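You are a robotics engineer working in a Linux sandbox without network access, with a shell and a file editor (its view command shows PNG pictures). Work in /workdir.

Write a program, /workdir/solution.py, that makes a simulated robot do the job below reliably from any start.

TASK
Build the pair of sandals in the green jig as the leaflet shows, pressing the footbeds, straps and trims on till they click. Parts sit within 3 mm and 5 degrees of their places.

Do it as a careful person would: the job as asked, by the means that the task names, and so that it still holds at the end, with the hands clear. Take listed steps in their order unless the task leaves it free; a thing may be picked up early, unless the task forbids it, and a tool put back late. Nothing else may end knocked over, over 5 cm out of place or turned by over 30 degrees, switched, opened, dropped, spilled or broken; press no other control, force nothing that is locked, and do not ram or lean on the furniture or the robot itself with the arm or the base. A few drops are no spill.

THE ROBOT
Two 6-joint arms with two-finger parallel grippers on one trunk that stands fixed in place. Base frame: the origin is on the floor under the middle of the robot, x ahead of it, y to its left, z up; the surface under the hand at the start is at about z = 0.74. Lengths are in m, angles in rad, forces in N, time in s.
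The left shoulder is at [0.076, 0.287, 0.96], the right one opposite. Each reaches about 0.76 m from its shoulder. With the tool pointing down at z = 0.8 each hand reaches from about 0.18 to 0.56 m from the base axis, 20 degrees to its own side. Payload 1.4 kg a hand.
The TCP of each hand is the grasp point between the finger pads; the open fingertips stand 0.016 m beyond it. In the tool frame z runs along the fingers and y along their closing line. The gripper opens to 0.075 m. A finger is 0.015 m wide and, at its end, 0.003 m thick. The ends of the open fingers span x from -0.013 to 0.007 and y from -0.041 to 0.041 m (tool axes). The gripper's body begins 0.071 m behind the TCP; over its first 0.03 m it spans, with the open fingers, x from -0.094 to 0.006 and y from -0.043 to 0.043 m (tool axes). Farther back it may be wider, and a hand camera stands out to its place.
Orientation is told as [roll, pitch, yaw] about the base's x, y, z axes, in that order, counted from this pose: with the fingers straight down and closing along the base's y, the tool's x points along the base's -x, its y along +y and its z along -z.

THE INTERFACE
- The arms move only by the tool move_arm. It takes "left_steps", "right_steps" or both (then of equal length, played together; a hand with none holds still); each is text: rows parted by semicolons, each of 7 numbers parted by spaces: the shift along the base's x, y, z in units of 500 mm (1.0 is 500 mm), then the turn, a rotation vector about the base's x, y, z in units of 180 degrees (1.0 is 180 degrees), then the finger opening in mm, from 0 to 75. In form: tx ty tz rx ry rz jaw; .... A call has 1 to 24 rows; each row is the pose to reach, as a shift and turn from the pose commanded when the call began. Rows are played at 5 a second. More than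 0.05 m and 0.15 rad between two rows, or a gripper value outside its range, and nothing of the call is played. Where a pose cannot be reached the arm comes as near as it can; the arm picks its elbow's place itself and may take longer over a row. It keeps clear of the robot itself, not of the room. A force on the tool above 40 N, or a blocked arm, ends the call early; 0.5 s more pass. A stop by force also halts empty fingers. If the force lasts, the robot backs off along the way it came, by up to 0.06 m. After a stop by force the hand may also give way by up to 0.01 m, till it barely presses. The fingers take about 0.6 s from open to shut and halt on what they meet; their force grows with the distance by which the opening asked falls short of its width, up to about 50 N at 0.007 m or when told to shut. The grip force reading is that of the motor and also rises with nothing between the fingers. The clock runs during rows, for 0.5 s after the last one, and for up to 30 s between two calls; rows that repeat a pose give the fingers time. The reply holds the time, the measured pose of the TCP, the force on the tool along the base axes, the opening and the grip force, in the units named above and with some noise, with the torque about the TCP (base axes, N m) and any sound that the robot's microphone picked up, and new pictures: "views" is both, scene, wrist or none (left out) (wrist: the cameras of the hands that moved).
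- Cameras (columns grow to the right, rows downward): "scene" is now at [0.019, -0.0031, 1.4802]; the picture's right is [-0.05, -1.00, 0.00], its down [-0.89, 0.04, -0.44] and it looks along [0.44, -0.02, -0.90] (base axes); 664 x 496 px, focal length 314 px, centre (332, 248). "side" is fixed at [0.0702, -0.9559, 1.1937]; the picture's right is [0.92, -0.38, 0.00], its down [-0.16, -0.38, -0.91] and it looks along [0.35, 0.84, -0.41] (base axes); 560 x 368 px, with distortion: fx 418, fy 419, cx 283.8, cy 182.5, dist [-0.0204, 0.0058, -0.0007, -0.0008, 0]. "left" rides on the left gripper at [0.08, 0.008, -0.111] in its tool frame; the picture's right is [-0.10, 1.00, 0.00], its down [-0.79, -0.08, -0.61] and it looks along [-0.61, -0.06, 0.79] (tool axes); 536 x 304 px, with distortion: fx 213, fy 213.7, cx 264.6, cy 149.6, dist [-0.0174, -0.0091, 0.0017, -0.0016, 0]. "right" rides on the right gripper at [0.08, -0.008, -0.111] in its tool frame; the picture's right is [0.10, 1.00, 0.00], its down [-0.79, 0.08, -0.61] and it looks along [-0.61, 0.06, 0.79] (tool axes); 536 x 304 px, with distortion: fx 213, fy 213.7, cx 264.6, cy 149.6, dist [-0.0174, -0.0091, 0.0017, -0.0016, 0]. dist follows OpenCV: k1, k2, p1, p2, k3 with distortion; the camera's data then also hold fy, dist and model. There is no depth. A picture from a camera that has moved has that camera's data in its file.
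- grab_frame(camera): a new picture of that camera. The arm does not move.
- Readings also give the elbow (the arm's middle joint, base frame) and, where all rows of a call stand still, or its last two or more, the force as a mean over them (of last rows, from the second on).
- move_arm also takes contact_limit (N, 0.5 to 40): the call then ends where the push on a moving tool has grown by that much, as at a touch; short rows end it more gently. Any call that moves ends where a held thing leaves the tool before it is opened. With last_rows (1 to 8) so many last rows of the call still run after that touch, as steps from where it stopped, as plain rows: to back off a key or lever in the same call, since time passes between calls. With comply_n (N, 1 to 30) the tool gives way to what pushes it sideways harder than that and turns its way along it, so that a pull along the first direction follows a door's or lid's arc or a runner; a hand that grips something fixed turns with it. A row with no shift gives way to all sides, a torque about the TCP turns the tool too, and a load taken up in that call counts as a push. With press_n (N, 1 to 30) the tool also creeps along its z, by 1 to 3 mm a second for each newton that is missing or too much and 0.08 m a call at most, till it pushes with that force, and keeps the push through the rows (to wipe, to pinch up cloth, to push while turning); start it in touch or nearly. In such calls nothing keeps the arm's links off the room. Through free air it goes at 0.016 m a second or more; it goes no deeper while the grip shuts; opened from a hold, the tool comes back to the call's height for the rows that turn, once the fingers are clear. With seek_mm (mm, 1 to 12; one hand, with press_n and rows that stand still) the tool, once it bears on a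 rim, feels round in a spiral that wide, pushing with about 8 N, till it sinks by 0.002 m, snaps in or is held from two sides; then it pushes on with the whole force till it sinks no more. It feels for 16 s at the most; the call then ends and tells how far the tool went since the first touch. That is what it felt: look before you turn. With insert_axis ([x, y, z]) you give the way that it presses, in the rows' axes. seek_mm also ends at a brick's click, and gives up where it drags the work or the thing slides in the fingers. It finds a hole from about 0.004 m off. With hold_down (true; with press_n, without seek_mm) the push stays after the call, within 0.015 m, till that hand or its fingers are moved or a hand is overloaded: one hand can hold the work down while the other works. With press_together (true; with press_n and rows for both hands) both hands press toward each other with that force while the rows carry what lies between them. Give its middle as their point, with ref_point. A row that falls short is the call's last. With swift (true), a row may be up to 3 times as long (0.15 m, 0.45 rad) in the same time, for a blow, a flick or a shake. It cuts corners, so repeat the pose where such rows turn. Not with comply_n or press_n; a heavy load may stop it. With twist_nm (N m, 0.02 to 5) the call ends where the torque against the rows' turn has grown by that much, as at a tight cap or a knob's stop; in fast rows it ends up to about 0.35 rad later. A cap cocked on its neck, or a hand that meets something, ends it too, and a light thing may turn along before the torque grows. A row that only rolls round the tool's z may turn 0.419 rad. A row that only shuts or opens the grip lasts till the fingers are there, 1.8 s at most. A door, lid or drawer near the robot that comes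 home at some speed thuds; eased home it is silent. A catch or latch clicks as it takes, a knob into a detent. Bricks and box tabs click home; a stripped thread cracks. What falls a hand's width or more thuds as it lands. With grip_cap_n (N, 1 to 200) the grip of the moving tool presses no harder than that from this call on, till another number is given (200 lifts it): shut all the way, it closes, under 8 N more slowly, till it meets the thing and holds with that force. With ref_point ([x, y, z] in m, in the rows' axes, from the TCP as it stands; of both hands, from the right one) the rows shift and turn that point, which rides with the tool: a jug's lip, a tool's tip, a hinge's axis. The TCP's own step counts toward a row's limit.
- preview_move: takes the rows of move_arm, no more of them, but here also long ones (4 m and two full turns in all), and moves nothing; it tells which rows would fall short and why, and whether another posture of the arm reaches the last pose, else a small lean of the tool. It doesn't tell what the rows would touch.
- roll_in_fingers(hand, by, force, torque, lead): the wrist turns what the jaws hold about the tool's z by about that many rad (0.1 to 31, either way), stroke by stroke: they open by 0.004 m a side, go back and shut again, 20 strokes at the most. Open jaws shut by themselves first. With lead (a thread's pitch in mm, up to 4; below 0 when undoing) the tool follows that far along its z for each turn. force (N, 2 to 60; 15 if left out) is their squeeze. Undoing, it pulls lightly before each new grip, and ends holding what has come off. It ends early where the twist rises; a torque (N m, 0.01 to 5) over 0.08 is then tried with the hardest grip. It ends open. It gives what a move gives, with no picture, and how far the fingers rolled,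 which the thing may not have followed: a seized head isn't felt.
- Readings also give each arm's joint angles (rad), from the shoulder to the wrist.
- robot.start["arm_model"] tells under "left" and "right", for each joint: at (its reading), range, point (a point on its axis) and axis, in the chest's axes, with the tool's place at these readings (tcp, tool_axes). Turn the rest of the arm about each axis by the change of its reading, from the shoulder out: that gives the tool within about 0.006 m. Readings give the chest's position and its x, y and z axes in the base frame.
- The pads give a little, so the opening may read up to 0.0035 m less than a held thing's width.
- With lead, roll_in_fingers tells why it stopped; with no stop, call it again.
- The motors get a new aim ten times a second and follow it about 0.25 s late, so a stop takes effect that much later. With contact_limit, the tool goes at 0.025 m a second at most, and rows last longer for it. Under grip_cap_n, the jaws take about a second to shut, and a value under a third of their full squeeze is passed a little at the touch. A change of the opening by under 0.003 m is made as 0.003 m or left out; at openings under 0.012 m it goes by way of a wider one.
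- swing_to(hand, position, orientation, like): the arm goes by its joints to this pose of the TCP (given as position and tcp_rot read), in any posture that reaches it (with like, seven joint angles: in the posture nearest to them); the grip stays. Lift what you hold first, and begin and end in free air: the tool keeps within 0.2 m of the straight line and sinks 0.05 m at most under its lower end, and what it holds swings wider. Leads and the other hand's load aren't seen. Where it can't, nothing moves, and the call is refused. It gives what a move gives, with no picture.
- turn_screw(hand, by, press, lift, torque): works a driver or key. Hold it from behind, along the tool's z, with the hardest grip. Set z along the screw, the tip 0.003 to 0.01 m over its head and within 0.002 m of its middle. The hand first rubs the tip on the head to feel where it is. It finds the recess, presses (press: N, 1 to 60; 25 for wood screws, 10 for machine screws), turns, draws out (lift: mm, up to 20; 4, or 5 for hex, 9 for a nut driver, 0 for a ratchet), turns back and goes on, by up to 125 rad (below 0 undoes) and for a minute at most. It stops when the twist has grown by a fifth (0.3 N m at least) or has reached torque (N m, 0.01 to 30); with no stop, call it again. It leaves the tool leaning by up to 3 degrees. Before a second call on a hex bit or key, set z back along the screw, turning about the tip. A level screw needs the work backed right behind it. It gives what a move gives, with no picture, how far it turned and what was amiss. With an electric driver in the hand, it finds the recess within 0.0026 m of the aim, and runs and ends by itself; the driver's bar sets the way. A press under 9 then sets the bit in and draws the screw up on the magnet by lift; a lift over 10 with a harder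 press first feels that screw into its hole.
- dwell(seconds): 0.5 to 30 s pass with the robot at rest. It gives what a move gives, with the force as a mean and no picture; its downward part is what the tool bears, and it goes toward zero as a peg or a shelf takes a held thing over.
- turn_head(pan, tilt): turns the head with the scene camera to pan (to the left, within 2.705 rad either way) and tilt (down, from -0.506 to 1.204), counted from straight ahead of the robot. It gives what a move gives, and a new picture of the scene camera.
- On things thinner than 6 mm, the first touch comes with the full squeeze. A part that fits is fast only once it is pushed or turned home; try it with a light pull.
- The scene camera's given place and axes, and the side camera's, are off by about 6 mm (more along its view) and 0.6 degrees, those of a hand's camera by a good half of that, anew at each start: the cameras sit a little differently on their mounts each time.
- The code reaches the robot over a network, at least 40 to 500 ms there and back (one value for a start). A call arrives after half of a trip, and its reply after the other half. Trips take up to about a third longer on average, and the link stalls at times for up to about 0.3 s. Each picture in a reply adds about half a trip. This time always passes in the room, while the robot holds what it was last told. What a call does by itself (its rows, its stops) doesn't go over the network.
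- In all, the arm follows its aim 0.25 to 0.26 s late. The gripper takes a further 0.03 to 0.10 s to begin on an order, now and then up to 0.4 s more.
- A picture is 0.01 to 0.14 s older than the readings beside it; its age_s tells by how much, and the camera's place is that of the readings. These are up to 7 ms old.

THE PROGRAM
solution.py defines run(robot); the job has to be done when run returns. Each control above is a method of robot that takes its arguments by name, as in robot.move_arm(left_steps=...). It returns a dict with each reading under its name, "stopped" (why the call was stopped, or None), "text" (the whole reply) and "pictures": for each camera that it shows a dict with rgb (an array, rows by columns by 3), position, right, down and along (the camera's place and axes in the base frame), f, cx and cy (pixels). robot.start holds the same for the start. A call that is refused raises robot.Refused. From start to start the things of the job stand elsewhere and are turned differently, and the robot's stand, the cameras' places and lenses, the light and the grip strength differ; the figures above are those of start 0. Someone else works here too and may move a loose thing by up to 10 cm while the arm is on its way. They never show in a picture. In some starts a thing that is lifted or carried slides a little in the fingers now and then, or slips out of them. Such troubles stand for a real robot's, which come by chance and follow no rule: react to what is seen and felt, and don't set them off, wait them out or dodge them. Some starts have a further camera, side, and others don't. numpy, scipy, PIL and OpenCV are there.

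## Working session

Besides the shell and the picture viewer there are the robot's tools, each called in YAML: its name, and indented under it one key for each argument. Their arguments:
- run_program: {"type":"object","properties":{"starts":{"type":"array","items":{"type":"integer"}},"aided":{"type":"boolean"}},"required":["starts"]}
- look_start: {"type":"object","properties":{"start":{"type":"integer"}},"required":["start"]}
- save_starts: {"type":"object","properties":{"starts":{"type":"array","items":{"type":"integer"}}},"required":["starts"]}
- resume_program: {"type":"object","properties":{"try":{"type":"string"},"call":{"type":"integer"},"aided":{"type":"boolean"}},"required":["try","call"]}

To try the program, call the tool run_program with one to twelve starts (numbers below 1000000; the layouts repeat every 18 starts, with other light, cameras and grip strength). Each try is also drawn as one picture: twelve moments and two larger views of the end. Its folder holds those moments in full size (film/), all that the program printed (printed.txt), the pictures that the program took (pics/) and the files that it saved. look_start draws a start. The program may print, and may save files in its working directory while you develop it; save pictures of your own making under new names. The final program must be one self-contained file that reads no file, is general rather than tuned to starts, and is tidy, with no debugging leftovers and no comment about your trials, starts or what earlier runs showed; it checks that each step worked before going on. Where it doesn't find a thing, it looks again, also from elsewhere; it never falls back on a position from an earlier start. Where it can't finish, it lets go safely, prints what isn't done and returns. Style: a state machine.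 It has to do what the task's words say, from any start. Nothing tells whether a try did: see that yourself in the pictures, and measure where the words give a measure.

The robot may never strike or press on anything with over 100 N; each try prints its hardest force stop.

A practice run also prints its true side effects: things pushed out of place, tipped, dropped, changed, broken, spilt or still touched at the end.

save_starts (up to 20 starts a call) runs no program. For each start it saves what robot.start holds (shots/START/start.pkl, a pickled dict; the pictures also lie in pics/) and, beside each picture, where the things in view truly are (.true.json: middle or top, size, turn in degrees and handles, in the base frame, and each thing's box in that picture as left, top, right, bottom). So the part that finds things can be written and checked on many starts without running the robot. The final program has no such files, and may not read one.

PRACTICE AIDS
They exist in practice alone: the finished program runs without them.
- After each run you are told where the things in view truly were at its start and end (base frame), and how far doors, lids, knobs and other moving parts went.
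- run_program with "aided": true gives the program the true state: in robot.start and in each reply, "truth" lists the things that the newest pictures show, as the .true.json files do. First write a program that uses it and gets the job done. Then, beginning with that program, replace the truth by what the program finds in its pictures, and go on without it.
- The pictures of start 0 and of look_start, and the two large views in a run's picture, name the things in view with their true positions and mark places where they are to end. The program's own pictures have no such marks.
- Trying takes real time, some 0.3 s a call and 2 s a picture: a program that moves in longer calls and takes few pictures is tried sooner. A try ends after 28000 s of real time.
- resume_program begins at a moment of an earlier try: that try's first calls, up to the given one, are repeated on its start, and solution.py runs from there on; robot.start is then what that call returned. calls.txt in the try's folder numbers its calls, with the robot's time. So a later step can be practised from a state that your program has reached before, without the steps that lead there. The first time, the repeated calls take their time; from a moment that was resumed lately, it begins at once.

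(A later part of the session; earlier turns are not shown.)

View /workdir/v/a.png

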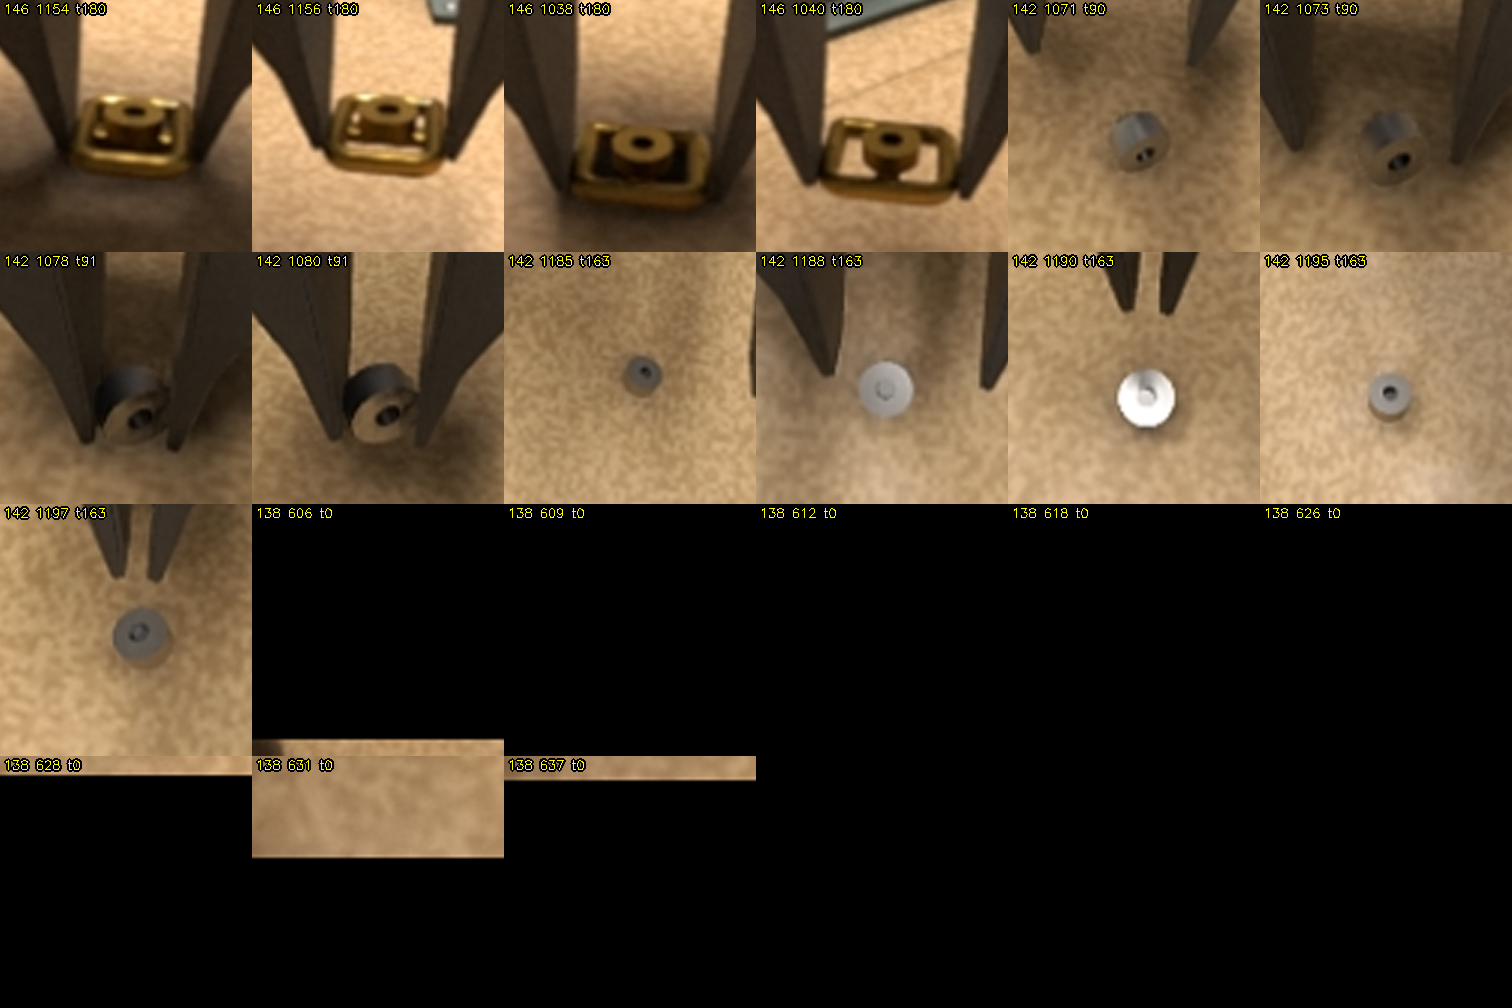

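```bash
cd /workdir; cat src/c_mesh.py; sed -n '/^def cast/,$p' src/e_vision.py; sed -n '/^class Terrain/,/^class Bench/p' src/h_space.py
```

```text
# ---------------------------------------------------------------- surfaces

class Shape:
    """A triangle mesh with a colour for each face, made of lofts and flat marks."""

    def __init__(self, pieces, metal=None):
        points, faces, colours = [], [], []
        for vertices, triangles, material in pieces:
            faces.append(np.array(triangles) + sum(map(len, points)))
            points.append(vertices)
            colours += [material] * len(triangles)
        self.points, self.faces = np.vstack(points), np.vstack(faces)
        self.middle = self.points.mean(0)
        self.radius = norm(self.points - self.middle).max()
        self.colours = np.array([COLOURS[material] for material in colours])
        self.metal, self.shiny = metal, np.array(colours) == str(metal)
        corners = self.points[self.faces]
        normals = np.cross(corners[:, 1] - corners[:, 0], corners[:, 2] - corners[:, 0])
        self.normals = normals / np.maximum(norm(normals), 1e-15)[:, None]
        owners = {}
        for index, face in enumerate(self.faces.tolist()):
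            for pair in zip(face, face[1:] + face[:1]):
                owners.setdefault(tuple(sorted(pair)), []).append(index)
        self.edges = np.array(list(owners))
        self.edge_faces = np.array([(found[0], found[-1]) for found in owners.values()])
        first, second = self.edge_faces.T
        self.sharp = (first == second) | ((self.normals[first] * self.normals[second]).sum(1) < 0.6)

    def shades(self, placement, eye):
        """Each face's colour, lit from above, as a share of the bench's colour; a metal mirrors the room."""
        normals, sight = self.normals @ placement[:3, :3].T, placement[:3, 3] - eye
        rise, top, wall = normals[:, 2:], self.colours[:, 0], self.colours[:, 1]
        shades = np.where(rise > 0, wall + (top - wall) * rise, wall * (1 + 0.3 * rise))
        if self.metal:
            mirrored = (sight[2] - 2 * (normals @ sight) * normals[:, 2])[self.shiny] / norm(sight)
            shades[self.shiny] = np.transpose([np.interp(mirrored, MIRROR_RISES, row) for row in zip(*MIRRORS[self.metal])])
        return shades


def fan(ring):
    """Triangles that fill a simple polygon in the xy plane, by clipping its ears."""
    def area(a, b, c):
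        return (b[0] - a[0]) * (c[1] - a[1]) - (b[1] - a[1]) * (c[0] - a[0])

    left = list(range(len(ring)))
    sense = np.sign(sum(area(ring[0], a, b) for a, b in zip(ring[1:], ring[2:])))
    triangles = []
    while len(left) > 3:
        for k in range(len(left)):
            ear = [left[k - 1], left[k], left[(k + 1) % len(left)]]
            a, b, c = ring[ear]
            if sense * area(a, b, c) > 0 and not any(
                    min(sense * area(*side, ring[i]) for side in ((a, b), (b, c), (c, a))) > 0
                    for i in left if i not in ear):
                break
        triangles.append(ear)
        left.remove(ear[1])
    return np.array(triangles + [left])


def loft(rings, material, capped=True):
    """A solid through rings of equally many points, given in mm."""
    rings = np.array(rings, float) * MM
    count, size = rings.shape[:2]
    cap = fan(rings[0]) if size > 4 else np.array([[0, 1, 2], [0, 2, 3]])
    triangles = [*cap[:, ::-1], *(cap + (count - 1) * size)] if capped else []
    for ring, k in itertools.product(range(count - 1), range(size)):
        a, b = ring * size + k, ring * size + (k + 1) % size
        triangles += [(a, b, b + size), (a, b + size, a + size)]
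    points, triangles = rings.reshape(-1, 3), np.array(triangles)
    inside_out = np.linalg.det(points[triangles]).sum() < 0
    return points, triangles[:, ::-1] if inside_out else triangles, material


def level(outline, height):
    return np.c_[outline, np.full(len(outline), height)]


def prism(outline, bottom, top, material):
    return loft([level(outline, bottom), level(outline, top)], material)


def mark(outline, height, material):
    """A flat patch that faces up, just over a surface."""
    points = level(outline, height + 0.05) * MM
    triangles = fan(points)
    a, b, c = points[triangles[0]]
    return points, triangles if np.cross(b - a, c - a)[2] > 0 else triangles[:, ::-1], material


def circle(radius, centre=(0, 0), corners=12):
    angles = np.arange(corners) * 2 * np.pi / corners
    return np.c_[np.cos(angles), np.sin(angles)] * radius + centre


def rectangle(x0, x1, y0, y1):
    return np.array([(x0, y0), (x1, y0), (x1, y1), (x0, y1)], float)


def turned_solid(profile, centre, material, corners=12):
    """A solid of revolution from (radius, height) pairs."""
    return loft([level(circle(r, centre, corners), z) for r, z in profile], material)


def border(line, width, closed=False):
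    """The line moved to its right by `width`, with mitred corners."""
    ends = (line[-1], line[0]) if closed else (2 * line[0] - line[1], 2 * line[-1] - line[-2])
    steps = np.diff(np.vstack([ends[0], line, ends[1]]), axis=0)
    normals = steps[:, ::-1] * (1, -1) / norm(steps)[:, None]
    mitres = (normals[1:] + normals[:-1]) / (1 + (normals[1:] * normals[:-1]).sum(1))[:, None]
    return line + mitres * np.reshape(width, (-1, 1))
def cast(camera, bodies, rays):
    """Inverse depth and expected colour along rays (x, y, 1) of a camera; the bench lies behind all."""
    corners, colours = [], []
    for shape, placement in bodies:
        corners.append(apply(invert(camera) @ placement, shape.points)[shape.faces])
        colours.append(shape.shades(placement, camera[:3, 3]))
    corners, colours = np.vstack(corners), np.vstack(colours)
    volume = np.linalg.det(corners)
    keep = (volume < -1e-14) & (corners[..., 2].max(1) > 0.01)
    corners, colours, volume = corners[keep], colours[keep], volume[keep]
    flat = corners[..., :2] / np.maximum(corners[..., 2:], 1e-4)
    low, high = flat.min(1), flat.max(1)
    weights = np.cross(np.roll(corners, -1, 1), np.roll(corners, -2, 1)) / volume[:, None, None]
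    nearness, seen = np.zeros(len(rays)), np.ones((len(rays), 3))
    cells = np.floor(rays[:, :2] / 0.15) @ (1000, 1)
    for cell in np.unique(cells):
        chosen = np.flatnonzero(cells == cell)
        bundle = rays[chosen]
        near = np.flatnonzero(((high >= bundle[:, :2].min(0)) & (low <= bundle[:, :2].max(0))).all(1))
        if len(near):
            a, b, c = (bundle @ weights[near, k].T for k in range(3))
            hits = np.where((a >= 0) & (b >= 0) & (c >= 0), a + b + c, 0)
            nearness[chosen] = hits.max(1)
            seen[chosen] = np.where(nearness[chosen, None] > 0, colours[near[hits.argmax(1)]], 1)
    return nearness, seen


class Contour:
    """Points on the visible edges of bodies, and how well the picture shows each edge beside its point.

    Where the light is unknown, as in a hand's shadow, any change of colour counts as an edge.
    """

    def __init__(self, picture, bodies, others=(), count=350, shaded=False):
        self.picture, self.shaded = picture, shaded
        ends, index = self.edges(bodies)
        spans = norm(np.diff(picture.pixels(ends), axis=1)[:, 0])
        total = np.r_[0, np.cumsum(spans)]
        pitch = max(1.5, total[-1] / count)
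        marks = np.arange(pitch / 2, total[-1], pitch)
        edge = np.searchsorted(total, marks) - 1
        share = (marks - total[edge]) / spans[edge]
        direction = ends[edge, 1] - ends[edge, 0]
        local = ends[edge, 0] + direction * share[:, None]
        pixels = picture.pixels(local)
        tangent = picture.pixels(local + direction * 0.01) - pixels
        tangent /= np.maximum(norm(tangent), 1e-9)[:, None]
        self.local, self.pixels, self.normal = local, pixels, tangent[:, ::-1] * (1, -1)
        self.source = np.c_[index[edge], share]
        self.pitch = pitch
        self.keep(picture.sees(pixels, 4) & (local[:, 2] > 0.03) & (norm(tangent) > 0.5))
        if len(self.local):
            self.expect([*bodies, *others])

    def edges(self, bodies):
        ends, index = [], []
        for number, (shape, placement) in enumerate(bodies):
            relative = invert(self.picture.pose) @ placement
            local = apply(relative, shape.points)
            facing = ((shape.normals @ relative[:3, :3].T) * local[shape.faces[:, 0]]).sum(1) < 0
            first, second = facing[shape.edge_faces].T
            drawn = (first != second) | (shape.sharp & first)
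            drawn &= local[shape.edges, 2].max(1) > 0.03
            ends.append(local[shape.edges[drawn]])
            index.append(np.c_[np.full(drawn.sum(), number), shape.edges[drawn]])
        return np.vstack(ends), np.vstack(index)

    def keep(self, chosen):
        for name in ("local", "pixels", "normal", "source"):
            setattr(self, name, getattr(self, name)[chosen])

    def expect(self, bodies):
        """Drops hidden points, and keeps the change of colour that is due across each of the others."""
        rays = self.local / self.local[:, 2:]
        nearness, _ = cast(self.picture.pose, bodies, rays)
        shown = nearness < 1 / (self.local[:, 2] - 1 * MM)
        self.keep(shown)
        self.worth = np.ones(shown.sum())
        if self.shaded:
            return
        across = np.c_[self.normal / self.picture.focal, np.zeros(shown.sum())]
        fans = rays[shown, None] + across[:, None] * TEMPLATE[:, None]
        colours = cast(self.picture.pose, bodies, fans.reshape(-1, 3))[1].reshape(fans.shape)
        slope = ndimage.gaussian_filter1d(colours, 1.0 / STEP, axis=1, order=1, mode="nearest")
        slope /= colours.mean(1, keepdims=True) + 0.05
        weights = slope @ CHANNELS.T @ CHANNELS * np.exp(-TEMPLATE ** 2 / 10)[:, None]
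        power = (weights * slope).sum((1, 2))
        strong = power > 0.003
        self.keep(strong)
        self.template = weights[strong] / power[strong, None, None]
        self.worth = power[strong] / (power[strong] + 0.015)

    def search(self, reach):
        """Rates each place across the edges, and finds the edge-like ones to a part of a pixel."""
        half = int(reach / STEP)
        self.places = np.arange(-half, half + 1) * STEP
        wide = np.arange(-half, half + len(TEMPLATE)) * STEP + TEMPLATE[0]
        line = self.pixels[:, None] + self.normal[:, None] * wide[:, None]
        tangent = self.normal[:, None, ::-1] * (1, -1)
        colours = sum(self.picture.sample(line + tangent * k) for k in (-1.2, 0, 1.2)) / 3
        slope = ndimage.gaussian_filter1d(colours, 0.5 / STEP, axis=1, order=1, mode="nearest")
        slope, light, clear = (np.lib.stride_tricks.sliding_window_view(values, len(TEMPLATE), axis=1)
                               for values in (slope, colours + 10, self.picture.sees(line)))
        light = light.mean(-1)
        if self.shaded:
            response = 6 * slope @ np.exp(-TEMPLATE ** 2 / 0.3)
            before, match, after = (norm(np.roll(response, k, 1) / light @ CHANNELS.T) for k in (1, 0, -1))
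        else:
            response = np.einsum("ntcs,nsc->ntc", slope, self.template)
            before, match, after = ((np.roll(response, k, 1) / light).sum(-1) for k in (1, 0, -1))
        self.open = clear[..., 3:-3].all(-1)
        peak = (match > before) & (match >= after) & (match > 0.2) & self.open
        peak[:, [0, -1]] = False
        self.found = self.places + STEP * np.clip((after - before) / (4 * match - 2 * before - 2 * after + 1e-9), -1, 1)
        self.rating = np.where(peak, np.clip(match / 0.6, 0, 1) * np.clip(3 / np.maximum(match, 1), self.shaded, 1), 0)

    def motion(self, frame):
        """How far each point moves across its edge for small motions of the frame, in pixels."""
        relative = invert(self.picture.pose) @ frame
        arms = apply(invert(relative), self.local)
        slope = np.stack([((self.picture.pixels(self.local + axis * 1e-5) - self.pixels) * self.normal).sum(1)
                          for axis in relative[:3, :3].T], 1) / 1e-5
        return np.c_[slope, np.cross(arms, slope)]


@dataclass
class Estimate:
    """A pose, its uncertainty about its own axes, and the share of its edges that the picture bears out."""
    pose: np.ndarray
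    doubt: np.ndarray
    support: float = 0.0
    length: float = 0.0


def settle(slopes, found, rating, worth, start, pull, widths):
    """Robust least squares from `start`: each point goes to the best edge near where it is due."""
    state, rows = start, np.arange(len(slopes))
    for width in widths:
        misses = found - (slopes @ state)[:, None]
        closeness = rating / (1 + (misses / width) ** 2) ** 2
        best = closeness.argmax(1)
        weights = worth * closeness[rows, best] / max(width, 0.6) ** 2
        information = slopes.T @ (slopes * weights[:, None]) + np.eye(len(state))
        state = np.linalg.solve(information, slopes.T @ (weights * found[rows, best]) + pull)
    agreement = (rating * np.exp(-(found - (slopes @ state)[:, None]) ** 2 / 1.3)).max(1)
    return state, information, agreement


def fit(pictures, bodies, frame, doubt, others=(), rounds=3, count=350, shaded=False):
    """The pose of a frame that carries `bodies`, from its edges in pictures and a prior guess."""
    state = np.zeros(doubt.shape[1])
    information = np.eye(len(state))
    result = Estimate(frame, doubt)
    for attempt in range(rounds):
        placed = [(shape, result.pose @ placement) for shape, placement in bodies]
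        contours = [Contour(picture, placed, others, count, shaded) for picture in pictures]
        contours = [contour for contour in contours if len(contour.local) > 5]
        if not contours:
            return Estimate(frame, doubt)
        slopes = np.vstack([contour.motion(result.pose) for contour in contours]) @ doubt
        reach = np.clip(2.5 * np.percentile(norm(slopes), 90) + 2, 4, 30) if attempt == 0 else 4
        for contour in contours:
            contour.search(reach)
        found, rating, worth, clear = (np.concatenate([getattr(contour, name) for contour in contours])
                                       for name in ("found", "rating", "worth", "open"))
        pitch = np.concatenate([np.full(len(contour.local), contour.pitch) for contour in contours])
        worth = worth * np.minimum(pitch, 5) / 5
        starts = best_guesses(slopes, rating, worth, reach) if reach > 4 else [np.zeros(len(state))]
        widths = (2, 1.5, 1, 1, 0.6, 0.6) if attempt == 0 else (1.2, 0.8, 0.6, 0.5, 0.5)
        trials = [settle(slopes, found, rating, worth, start, -state, widths) for start in starts]
        step, information, agreement = max(
            trials, key=lambda trial: trial[2] @ worth - 0.25 * np.sum((state + trial[0]) ** 2))
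        state = state + step
        judged = clear[:, clear.shape[1] // 2] * worth
        result = Estimate(frame @ from_vector(doubt @ state), doubt,
                          agreement @ judged / max(judged.sum(), 1e-9), judged.sum() * 5)
    result.doubt = doubt @ np.linalg.cholesky(np.linalg.inv(information))
    return result


def best_guesses(slopes, rating, worth, reach):
    """Starting points spread over the prior, chosen by how many edges they meet."""
    strengths, directions = np.linalg.svd(slopes / np.sqrt(len(slopes)), full_matrices=False)[1:]
    loose = directions[strengths > 0.7]
    guesses = np.random.default_rng(0).normal(size=(min(3000, 12 ** len(loose) + 20), len(loose))) * 1.2 @ loose
    guesses[0] = 0
    width = np.clip(reach / 8, 1.0, 3.0)
    soft = np.minimum(ndimage.gaussian_filter1d(rating, width / STEP, axis=1) * 2.5 * width / STEP, 1)
    soft = np.pad(soft - soft.mean(1, keepdims=True), ((0, 0), (1, 1)))
    columns = np.clip(np.rint(guesses @ slopes.T / STEP).astype(int) + soft.shape[1] // 2, 0, soft.shape[1] - 1)
    scores = soft[np.arange(len(slopes)), columns] @ worth - 0.25 * (guesses ** 2).sum(1)
    chosen = [guesses[0]]
    for guess in guesses[np.argsort(-scores)[:60]]:
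        if len(chosen) < 7 and all(np.std(slopes @ (guess - other)) > 1.5 for other in chosen):
            chosen.append(guess)
    return chosen


def hunt(picture, bodies, frame, doubt, enough, others=(), tries=40, shaded=False):
    """Fits from guesses all over a wide prior, till one of them is borne out."""
    guesses = np.random.default_rng(1).normal(size=(tries, doubt.shape[1]))
    guesses[0] = 0
    best = Estimate(frame, doubt)
    for guess in guesses:
        found = fit([picture], bodies, frame @ from_vector(doubt @ guess), doubt * 0.6, others, shaded=shaded)
        if found.support * found.length > best.support * best.length:
            best = found
        if best.support > enough:
            break
    return fit([picture], bodies, best.pose, doubt * 0.6, others, shaded=shaded) if best.support else best
class Terrain:
    """The height of all that stands on the bench, widened by several margins."""

    PITCH, CORNER, SIZE = 2.5 * MM, np.array([0.0, -0.9]), (360, 720)
    BARE = np.full(SIZE, TABLE, np.float32)
    MARGINS = np.array([1, 2, 3, 4, 6, 8, 11, 15, 20, 26, 33])

    def __init__(self, ground, bodies):
        heights = ground.copy()
        for shape, placement in bodies:
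            corners = apply(placement, shape.points)[shape.faces]
            cells = np.rint((corners[..., :2] - self.CORNER) / self.PITCH * 16).astype(np.int32)[..., ::-1].copy()
            tops = corners[..., 2].max(1)
            layer = np.zeros_like(heights)
            for face in np.argsort(tops):
                cv2.fillConvexPoly(layer, cells[face], tops[face], cv2.LINE_8, 4)
            heights = np.maximum(heights, layer)
        levels = []
        for step in range(1, self.MARGINS[-1] + 1):
            heights = cv2.dilate(heights, cv2.getStructuringElement(cv2.MORPH_CROSS if step % 2 else 0, (3, 3)))
            if step in self.MARGINS:
                levels.append(heights)
        self.levels = np.array(levels)

    @classmethod
    def cells(cls, points):
        index = np.rint((points[..., :2] - cls.CORNER) / cls.PITCH).astype(int)
        return tuple(np.moveaxis(np.clip(index, 0, np.subtract(cls.SIZE, 1)), -1, 0))

    @classmethod
    def grid(cls):
        cells = np.stack(np.indices(cls.SIZE), -1) * cls.PITCH + cls.CORNER
        return np.dstack([cells, np.full(cls.SIZE, TABLE)])

    def clearance(self, balls, beside, below):
        """How far each set of balls may sink before one comes within these margins of something."""
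        wanted = (balls[..., 3] + beside) / self.PITCH - 0.5
        level = np.minimum(np.searchsorted(self.MARGINS, wanted), len(self.MARGINS) - 1)
        return (balls[..., 2] - balls[..., 3] - below - self.levels[(level, *self.cells(balls))]).min(-1)


class Bench:
```

```bash
cd /workdir; sed -n '1,/^class Terrain/p' src/h_space.py | grep -v "^$" | head -90; sed -n '/^class Bench/,/^def find_jig/p' src/h_space.py; cat ed.py; cat x/ds.py x/ns.py x/n7.py
```

```text
# ---------------------------------------------------------------- free space
# The robot keeps these balls of its fingers and hands (x, y, z, radius) out of the box around its stand.
FINGER_GUARDS = np.array([(1.5, 10, 0, 5), (1, 11, -28, 8), (-84, 24, -70, 7)])
HAND_GUARDS = np.array([(72, 0, -133, 16), (-16, 31, -61, 25), (-16, -31, -61, 25), (-68, 40, -72, 17),
                        (-68, -40, -72, 17), (-29, 0, -145, 30)])
STAND = np.array([(-0.3, -0.43, 0.807), (0.172, 0.43, 0.872)])
STAND_SKIN = np.mgrid[0.052:0.173:0.02, -0.43:0.431:0.005, 0.807:0.873:0.065].reshape(3, -1).T
HOVER = 0.05
PARKED = {side: shift(0.12, 0.6 * side, 1.0) @ turn(z=1.3 * side) @ DOWNWARD for side in SIDES}
def hovering(tools, height=HOVER):
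    """Poses this far above others; near the robot's stand, a hand that leans away from it backs off along its fingers."""
    along, place = tools[..., :3, 2], tools[..., :3, 3]
    leaning = (place[..., 0] < 0.26) & (abs(place[..., 1]) < 0.5) & (along[..., 0] < 0) & (along[..., 2] < -0.55)
    raised = tools.copy()
    raised[..., :3, 3] += height * np.where(leaning[..., None], along / np.minimum(along[..., 2:], -0.55), (0, 0, 1))
    return raised
def row_of(start, end, radius, count):
    return np.c_[np.linspace(start, end, count), np.full(count, radius)]
def hand_balls(opening):
    """The hand as balls (x, y, z, radius) in the tool's frame, for one or many openings."""
    finger = np.vstack([row_of((-3.4, 1.5, 14.3), (4.2, 1.5, 14.3), 1.5, 3), row_of((-8, 2, 8), (3.7, 2, 8), 2, 3),
                        row_of((-13, 2.6, 2), (3, 2.6, 2), 2.6, 3), row_of((-19, 3.2, -6), (3, 3.2, -6), 3, 3),
                        row_of((-27, 5, -15), (2, 5, -15), 4, 4), row_of((-34, 7.5, -26), (0, 7.5, -26), 6, 4),
                        row_of((-44, 10, -40), (-2, 10, -40), 8, 4), row_of((-83, 12, -60), (-4, 12, -58), 10, 6)])
    rest = np.vstack([*(row_of((-76, y, -86), (-12, y, -86), 22, 3) for y in (-26, 0, 26)),
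                      row_of((-44, 0, -120), (-44, 0, -210), 38, 3), row_of((5, 0, -123), (55, 0, -123), 14, 3),
                      (87, 0, -121, 25)])
    return opened(finger, rest, opening)
def opened(finger, rest, opening):
    balls = np.vstack([finger, finger * (1, -1, 1, 1), rest]) * MM
    travel = np.outer(np.repeat((0.5, -0.5, 0), (len(finger), len(finger), len(rest))), (0, 1, 0, 0))
    return balls + np.multiply.outer(opening, travel)
def carry(poses, balls):
    """Balls moved by each of many poses."""
    centres = balls[..., :3] @ np.swapaxes(poses[..., :3, :3], -1, -2) + poses[..., None, :3, 3]
    return np.concatenate([centres, np.broadcast_to(balls[..., 3:], (*centres.shape[:-1], 1))], -1)
def link_balls(side, joints):
    """The upper arm, the forearm and the wrist's motors as balls."""
    _, places, axes = chain(side, joints)
    centres = np.concatenate([np.linspace(places[..., 0, :], places[..., 2, :], 5, axis=-2),
                              np.linspace(places[..., 2, :], places[..., 3, :], 5, axis=-2)[..., 1:, :],
                              places[..., 4:5, :] + 0.045 * axes[..., 4:5, :]], -2)
    return np.concatenate([centres, np.full((*centres.shape[:-1], 1), 0.045)], -1)
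def gaps(first, second):
    """The least gap between two sets of balls; either may hold many sets."""
    a, b = first[..., :3], second[..., :3]
    squares = (a * a).sum(-1)[..., None] + (b * b).sum(-1)[..., None, :] - 2 * a @ np.swapaxes(b, -1, -2)
    return (np.sqrt(np.maximum(squares, 0)) - first[..., 3:] - second[..., None, :, 3]).min((-1, -2))
def stand_gap(balls, rim=0.0):
    beyond = np.maximum(STAND[0] - balls[..., :3], balls[..., :3] - STAND[1] - (0, 0, rim))
    return (norm(np.maximum(beyond, 0)) - balls[..., 3]).min(-1)
def behind_stand(eye, points):
    """Which of these points on the bench the robot's stand hides from an eye above it."""
    shares = (STAND[:, 2:] - points[:, 2]) / (eye[2] - points[:, 2])
    return (abs(points + shares[..., None] * (eye - points))[..., :2] < STAND[1, :2]).all(-1).any(0)
def berth(side, joints, opening):
    """How clear the hand is of the robot's stand, and its camera of the shoulder."""
    tools, places, _ = chain(side, joints)
    balls = carry(tools, opened(FINGER_GUARDS, HAND_GUARDS, opening))
    shoulder = 0.8 * places[..., 0, :] + 0.2 * places[..., 2, :]
    return np.minimum(stand_gap(balls), norm(balls[..., 2 * len(FINGER_GUARDS), :3] - shoulder) - 0.088)
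@functools.cache
def skin(shape, pitch):
    """Points all over a shape, about `pitch` apart, as balls of no size."""
    random, corners = np.random.default_rng(0), shape.points[shape.faces]
    areas = norm(np.cross(corners[:, 1] - corners[:, 0], corners[:, 2] - corners[:, 0]))
    faces = random.choice(len(areas), int(4 * areas.sum() / pitch ** 2) + 100, p=areas / areas.sum())
    points = np.vstack([shape.points, np.einsum("nk,nkc->nc", random.dirichlet((1, 1, 1), len(faces)), corners[faces])])
    return np.pad(points[np.unique(np.floor(points / pitch), axis=0, return_index=True)[1]], ((0, 0), (0, 1)))
class Terrain:
class Bench:
    """Where the bench is bare, and how tall the strange things on it may be, from the head's picture."""

    LEAN = 15 * DEG

    def __init__(self, picture):
        self.picture = picture
        colours = logarithm(blur(picture.rgb, 1.5) + 8)
        grid = Terrain.grid()
        pixels = np.clip(np.rint(picture.project(grid)), 0, picture.size - 1).astype(int)
        middle = colours[pixels[120:280, 160:560, 1], pixels[120:280, 160:560, 0]].reshape(-1, 3)
        self.colour = np.median(middle, 0)
        change = colours - self.colour
        bare = (norm(change[..., 1:]) < 0.25) & (abs(change[..., 0] + 0.1) < 0.4)
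        bare = ndimage.binary_opening(bare, iterations=3)
        labels = ndimage.label(bare)[0]
        self.strange = (labels != np.bincount(labels[bare]).argmax()).astype(np.uint8)
        outline = cv2.convexHull(np.argwhere(self.strange[pixels[..., 1], pixels[..., 0]] == 0)[:, ::-1].astype(np.int32))
        self.area = cv2.fillConvexPoly(np.zeros(Terrain.SIZE, np.uint8), outline, 1)
        self.inner = cv2.erode(self.area, np.ones((13, 13), np.uint8))
        self.heights = None

    def explain(self, shape, placement):
        """Takes a known thing out of the strange ones."""
        hull = cv2.convexHull(np.rint(self.picture.project(apply(placement, shape.points))).astype(np.int32))
        cv2.fillConvexPoly(self.strange, hull, 0)
        cv2.polylines(self.strange, [hull], True, 0, 15)
        self.heights = None

    @property
    def free(self):
        return (self.ground <= Terrain.BARE + 1 * MM) & (self.area > 0)

    @property
    def ground(self):
        """A strange thing is taken to be as tall as its outline allows, and to lean back like a leaflet."""
        if self.heights is None:
            strange = ndimage.binary_opening(self.strange, iterations=3)
            self.heights = Terrain.BARE.copy()
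            cells = np.nonzero(self.inner)
            points = Terrain.grid()[cells]
            for height in TABLE + np.arange(1, 27) * 0.01:
                u, v = np.clip(np.rint(self.picture.project(points)), 0, self.picture.size - 1).astype(int).T
                cells, points = tuple(index[strange[v, u]] for index in cells), points[strange[v, u]]
                self.heights[cells] = points[:, 2] = height
            slope = (Terrain.grid()[..., 0] / np.tan(self.LEAN)).astype(np.float32)
            self.heights = np.minimum.accumulate(self.heights - slope) + slope
        return self.heights


def find_jig(picture):
def sub(f,*pairs):
    f='/workdir/'+f;s=open(f).read()
    for a,b in pairs:
        assert s.count(a)==1,(f,a,s.count(a))
        s=s.replace(a,b)
    open(f,'w').write(s)
def cut(f,a,b,new):
    f='/workdir/'+f;s=open(f).read();assert s.count(a)==1,(a,s.count(a));i=s.index(a);j=s.index(b,i+1) if b else len(s)
    open(f,'w').write(s[:i]+new+s[j:])
# ds.py RUN... : collects the scans that follow a loss, with the truth of the lost part -> v/strays.pkl
from lay import *
NAME={v:k for k,v in KIND.items()}
out=[]
for run in sys.argv[2:]:
    S=scans(run);first=[d for d in S if d['arm']==0][0];B=Bench(first['picture']);B.explain(JIG,first['jig'])
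    later=S[S.index(first):S.index(first)+14]
    for d in later:
        if d['lost'] is None:
            for p in d['others']: B.explain(*p.body)
    ground=B.ground;folder='/workdir/runs/'+run.replace('_','_start')
    snaps=sorted(int(f.split('snap')[-1][:-4]) for f in glob.glob(folder+'/snap*.pkl'))
    log=pickle.load(open(folder+'/log.pkl','rb'))
    for k,nx in zip(snaps,snaps[1:]+[9999]):
        end=min([i for i in range(k+6,len(log)) if log[i]['a'].get('grip_cap_n')==10]+[nx])
        mine=[d for d in S if k<d['call']<end and d['lost']]
        if not mine: continue
        kind,side,pose=mine[0]['lost'];name=NAME.get(kind) or NAMES[side]+' '+kind.replace('cork','cork platform')
        before=[t for e in log[:k-4] if e['o'].get('truth') for t in e['o']['truth'] if t['name']==name]
        ts=[t for e in log[k+4:end] if e['o'].get('truth') for t in e['o']['truth'] if t['name']==name]
        ts=[t for t in ts if kind in SOLE_HEIGHTS or not any(norm(np.subtract(t['centre'],b['centre']))<.003 for b in before)]
        truth=ts[-1] if ts else None
        soles=[t for d in mine for t in d['truth'] if 'outsole' in t['name'] and abs(t['centre'][2]-.765)<.0011 and abs(t['yaw']+90)<2]
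        J=mine[0]['jig'];tj=np.round((J[:2,3]-(0,.02))/.05)*.05+(0,.02)
        views=[d for d in mine if d['arm']][:5]+[d for d in mine if not d['arm']][:1]
        for d in views:
            P=d['picture'];P.rgb=P.rgb.astype(np.uint8);d.pop('P',0);d.pop('work',0);d.pop('others',0)
        out.append(dict(run=run,call=k,kind=kind,side=side,lost=pose,truth=truth,offset=np.r_[J[:2,3]-tj,0],views=views,ground=ground,area=B.area,loose=mine[0]['loose']))
        print(run,k,kind,side,truth and (truth['centre'],truth['tilt']),out[-1]['offset']*1000,[d['call'] for d in views],flush=True)
pickle.dump(out,open('/workdir/v/%s.pkl'%sys.argv[1],'wb'))
from lay import *
def cases(name='strays'):
    C=pickle.load(open('/workdir/v/%s.pkl'%name,'rb'))
    for c in C:
        c['bare']=(c['ground']<=TABLE+1e-4)&(c['area']>0)
        for d in c['views']:
            d['picture'].rgb=d['picture'].rgb.astype(np.float32)
            d['work']=[(JIG,d['jig'])]+[(shape_of(k,sd),d['jig']@d['outsoles'][sd]@seat(k)) for sd in SIDES for k in d['built'][sd]]
            t=np.array(c['truth']['centre'])+c['offset']
            d['others']=[p for p in (Part(*p) for p in d['loose']) if not (p.identity==(c['kind'],c['side']) and (p.stray or norm(p.centre-t)<.04))]
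            d['known']=d['work']+[p.body for p in d['others']]
    return C
from ns import *
import types
def errs(c,p):
    S=p.shape.points;m=apply(p.pose,(S.min(0)+S.max(0))/2);t=c['truth']
    return norm(m-t['centre']-c['offset'])*1000,np.degrees(np.arccos(np.clip(p.pose[2,2],-1,1)))
def show(p): return 'sc %.2f sup %.2f '%(p.score,p.support)+' '.join('%s %.2f'%(k,v) if abs(v)<1.01 and k in('nov','vis') else '%s %.0f'%(k,v) for k,v in p.info.items())
if __name__=='__main__':
  C=cases(sys.argv[1]);n=ok=bad=0;ks=eval(sys.argv[2])
  for k,c in enumerate(C):
    if not ks(k,c) or not c['truth']: continue
    for v,d in enumerate(c['views'][:2] if c['kind'] in SOLE_HEIGHTS else c['views']):
        P=d['picture'];t0=time.time();idn=(c['kind'],c['side']);t=np.array(c['truth']['centre'])+c['offset'];bench=types.SimpleNamespace(free=c['bare'])
        B=Backdrop(P,d['known'],bench);p=B.find(idn,c['lost'][:3,3],.15);vis=P.shows(t) and t[2]>.7;n+=vis;tag='%d:%d%s %s %d'%(k,v,'' if d['arm'] else 'H',c['kind'],c['truth']['tilt'])
        if p:
            e=errs(c,p);good=e[0]<(11 if d['arm'] else 16) and abs(e[1]-c['truth']['tilt'])<12;ok+=good;bad+=not good
            if not good or p.score<.25: print(tag,'ok ' if good else 'BAD','(%.0f,%.0f)'%e,show(p),'%.0fs'%(time.time()-t0),flush=True)
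            if good:
                g=Backdrop(P,d['known']+[p.body],bench).find(idn,c['lost'][:3,3],.15)
                if g: print(tag,'GHOST','(%.0f,%.0f)'%errs(c,g),show(g),flush=True)
        elif vis: print(tag,'none',flush=True)
  print(n,ok,bad)
```

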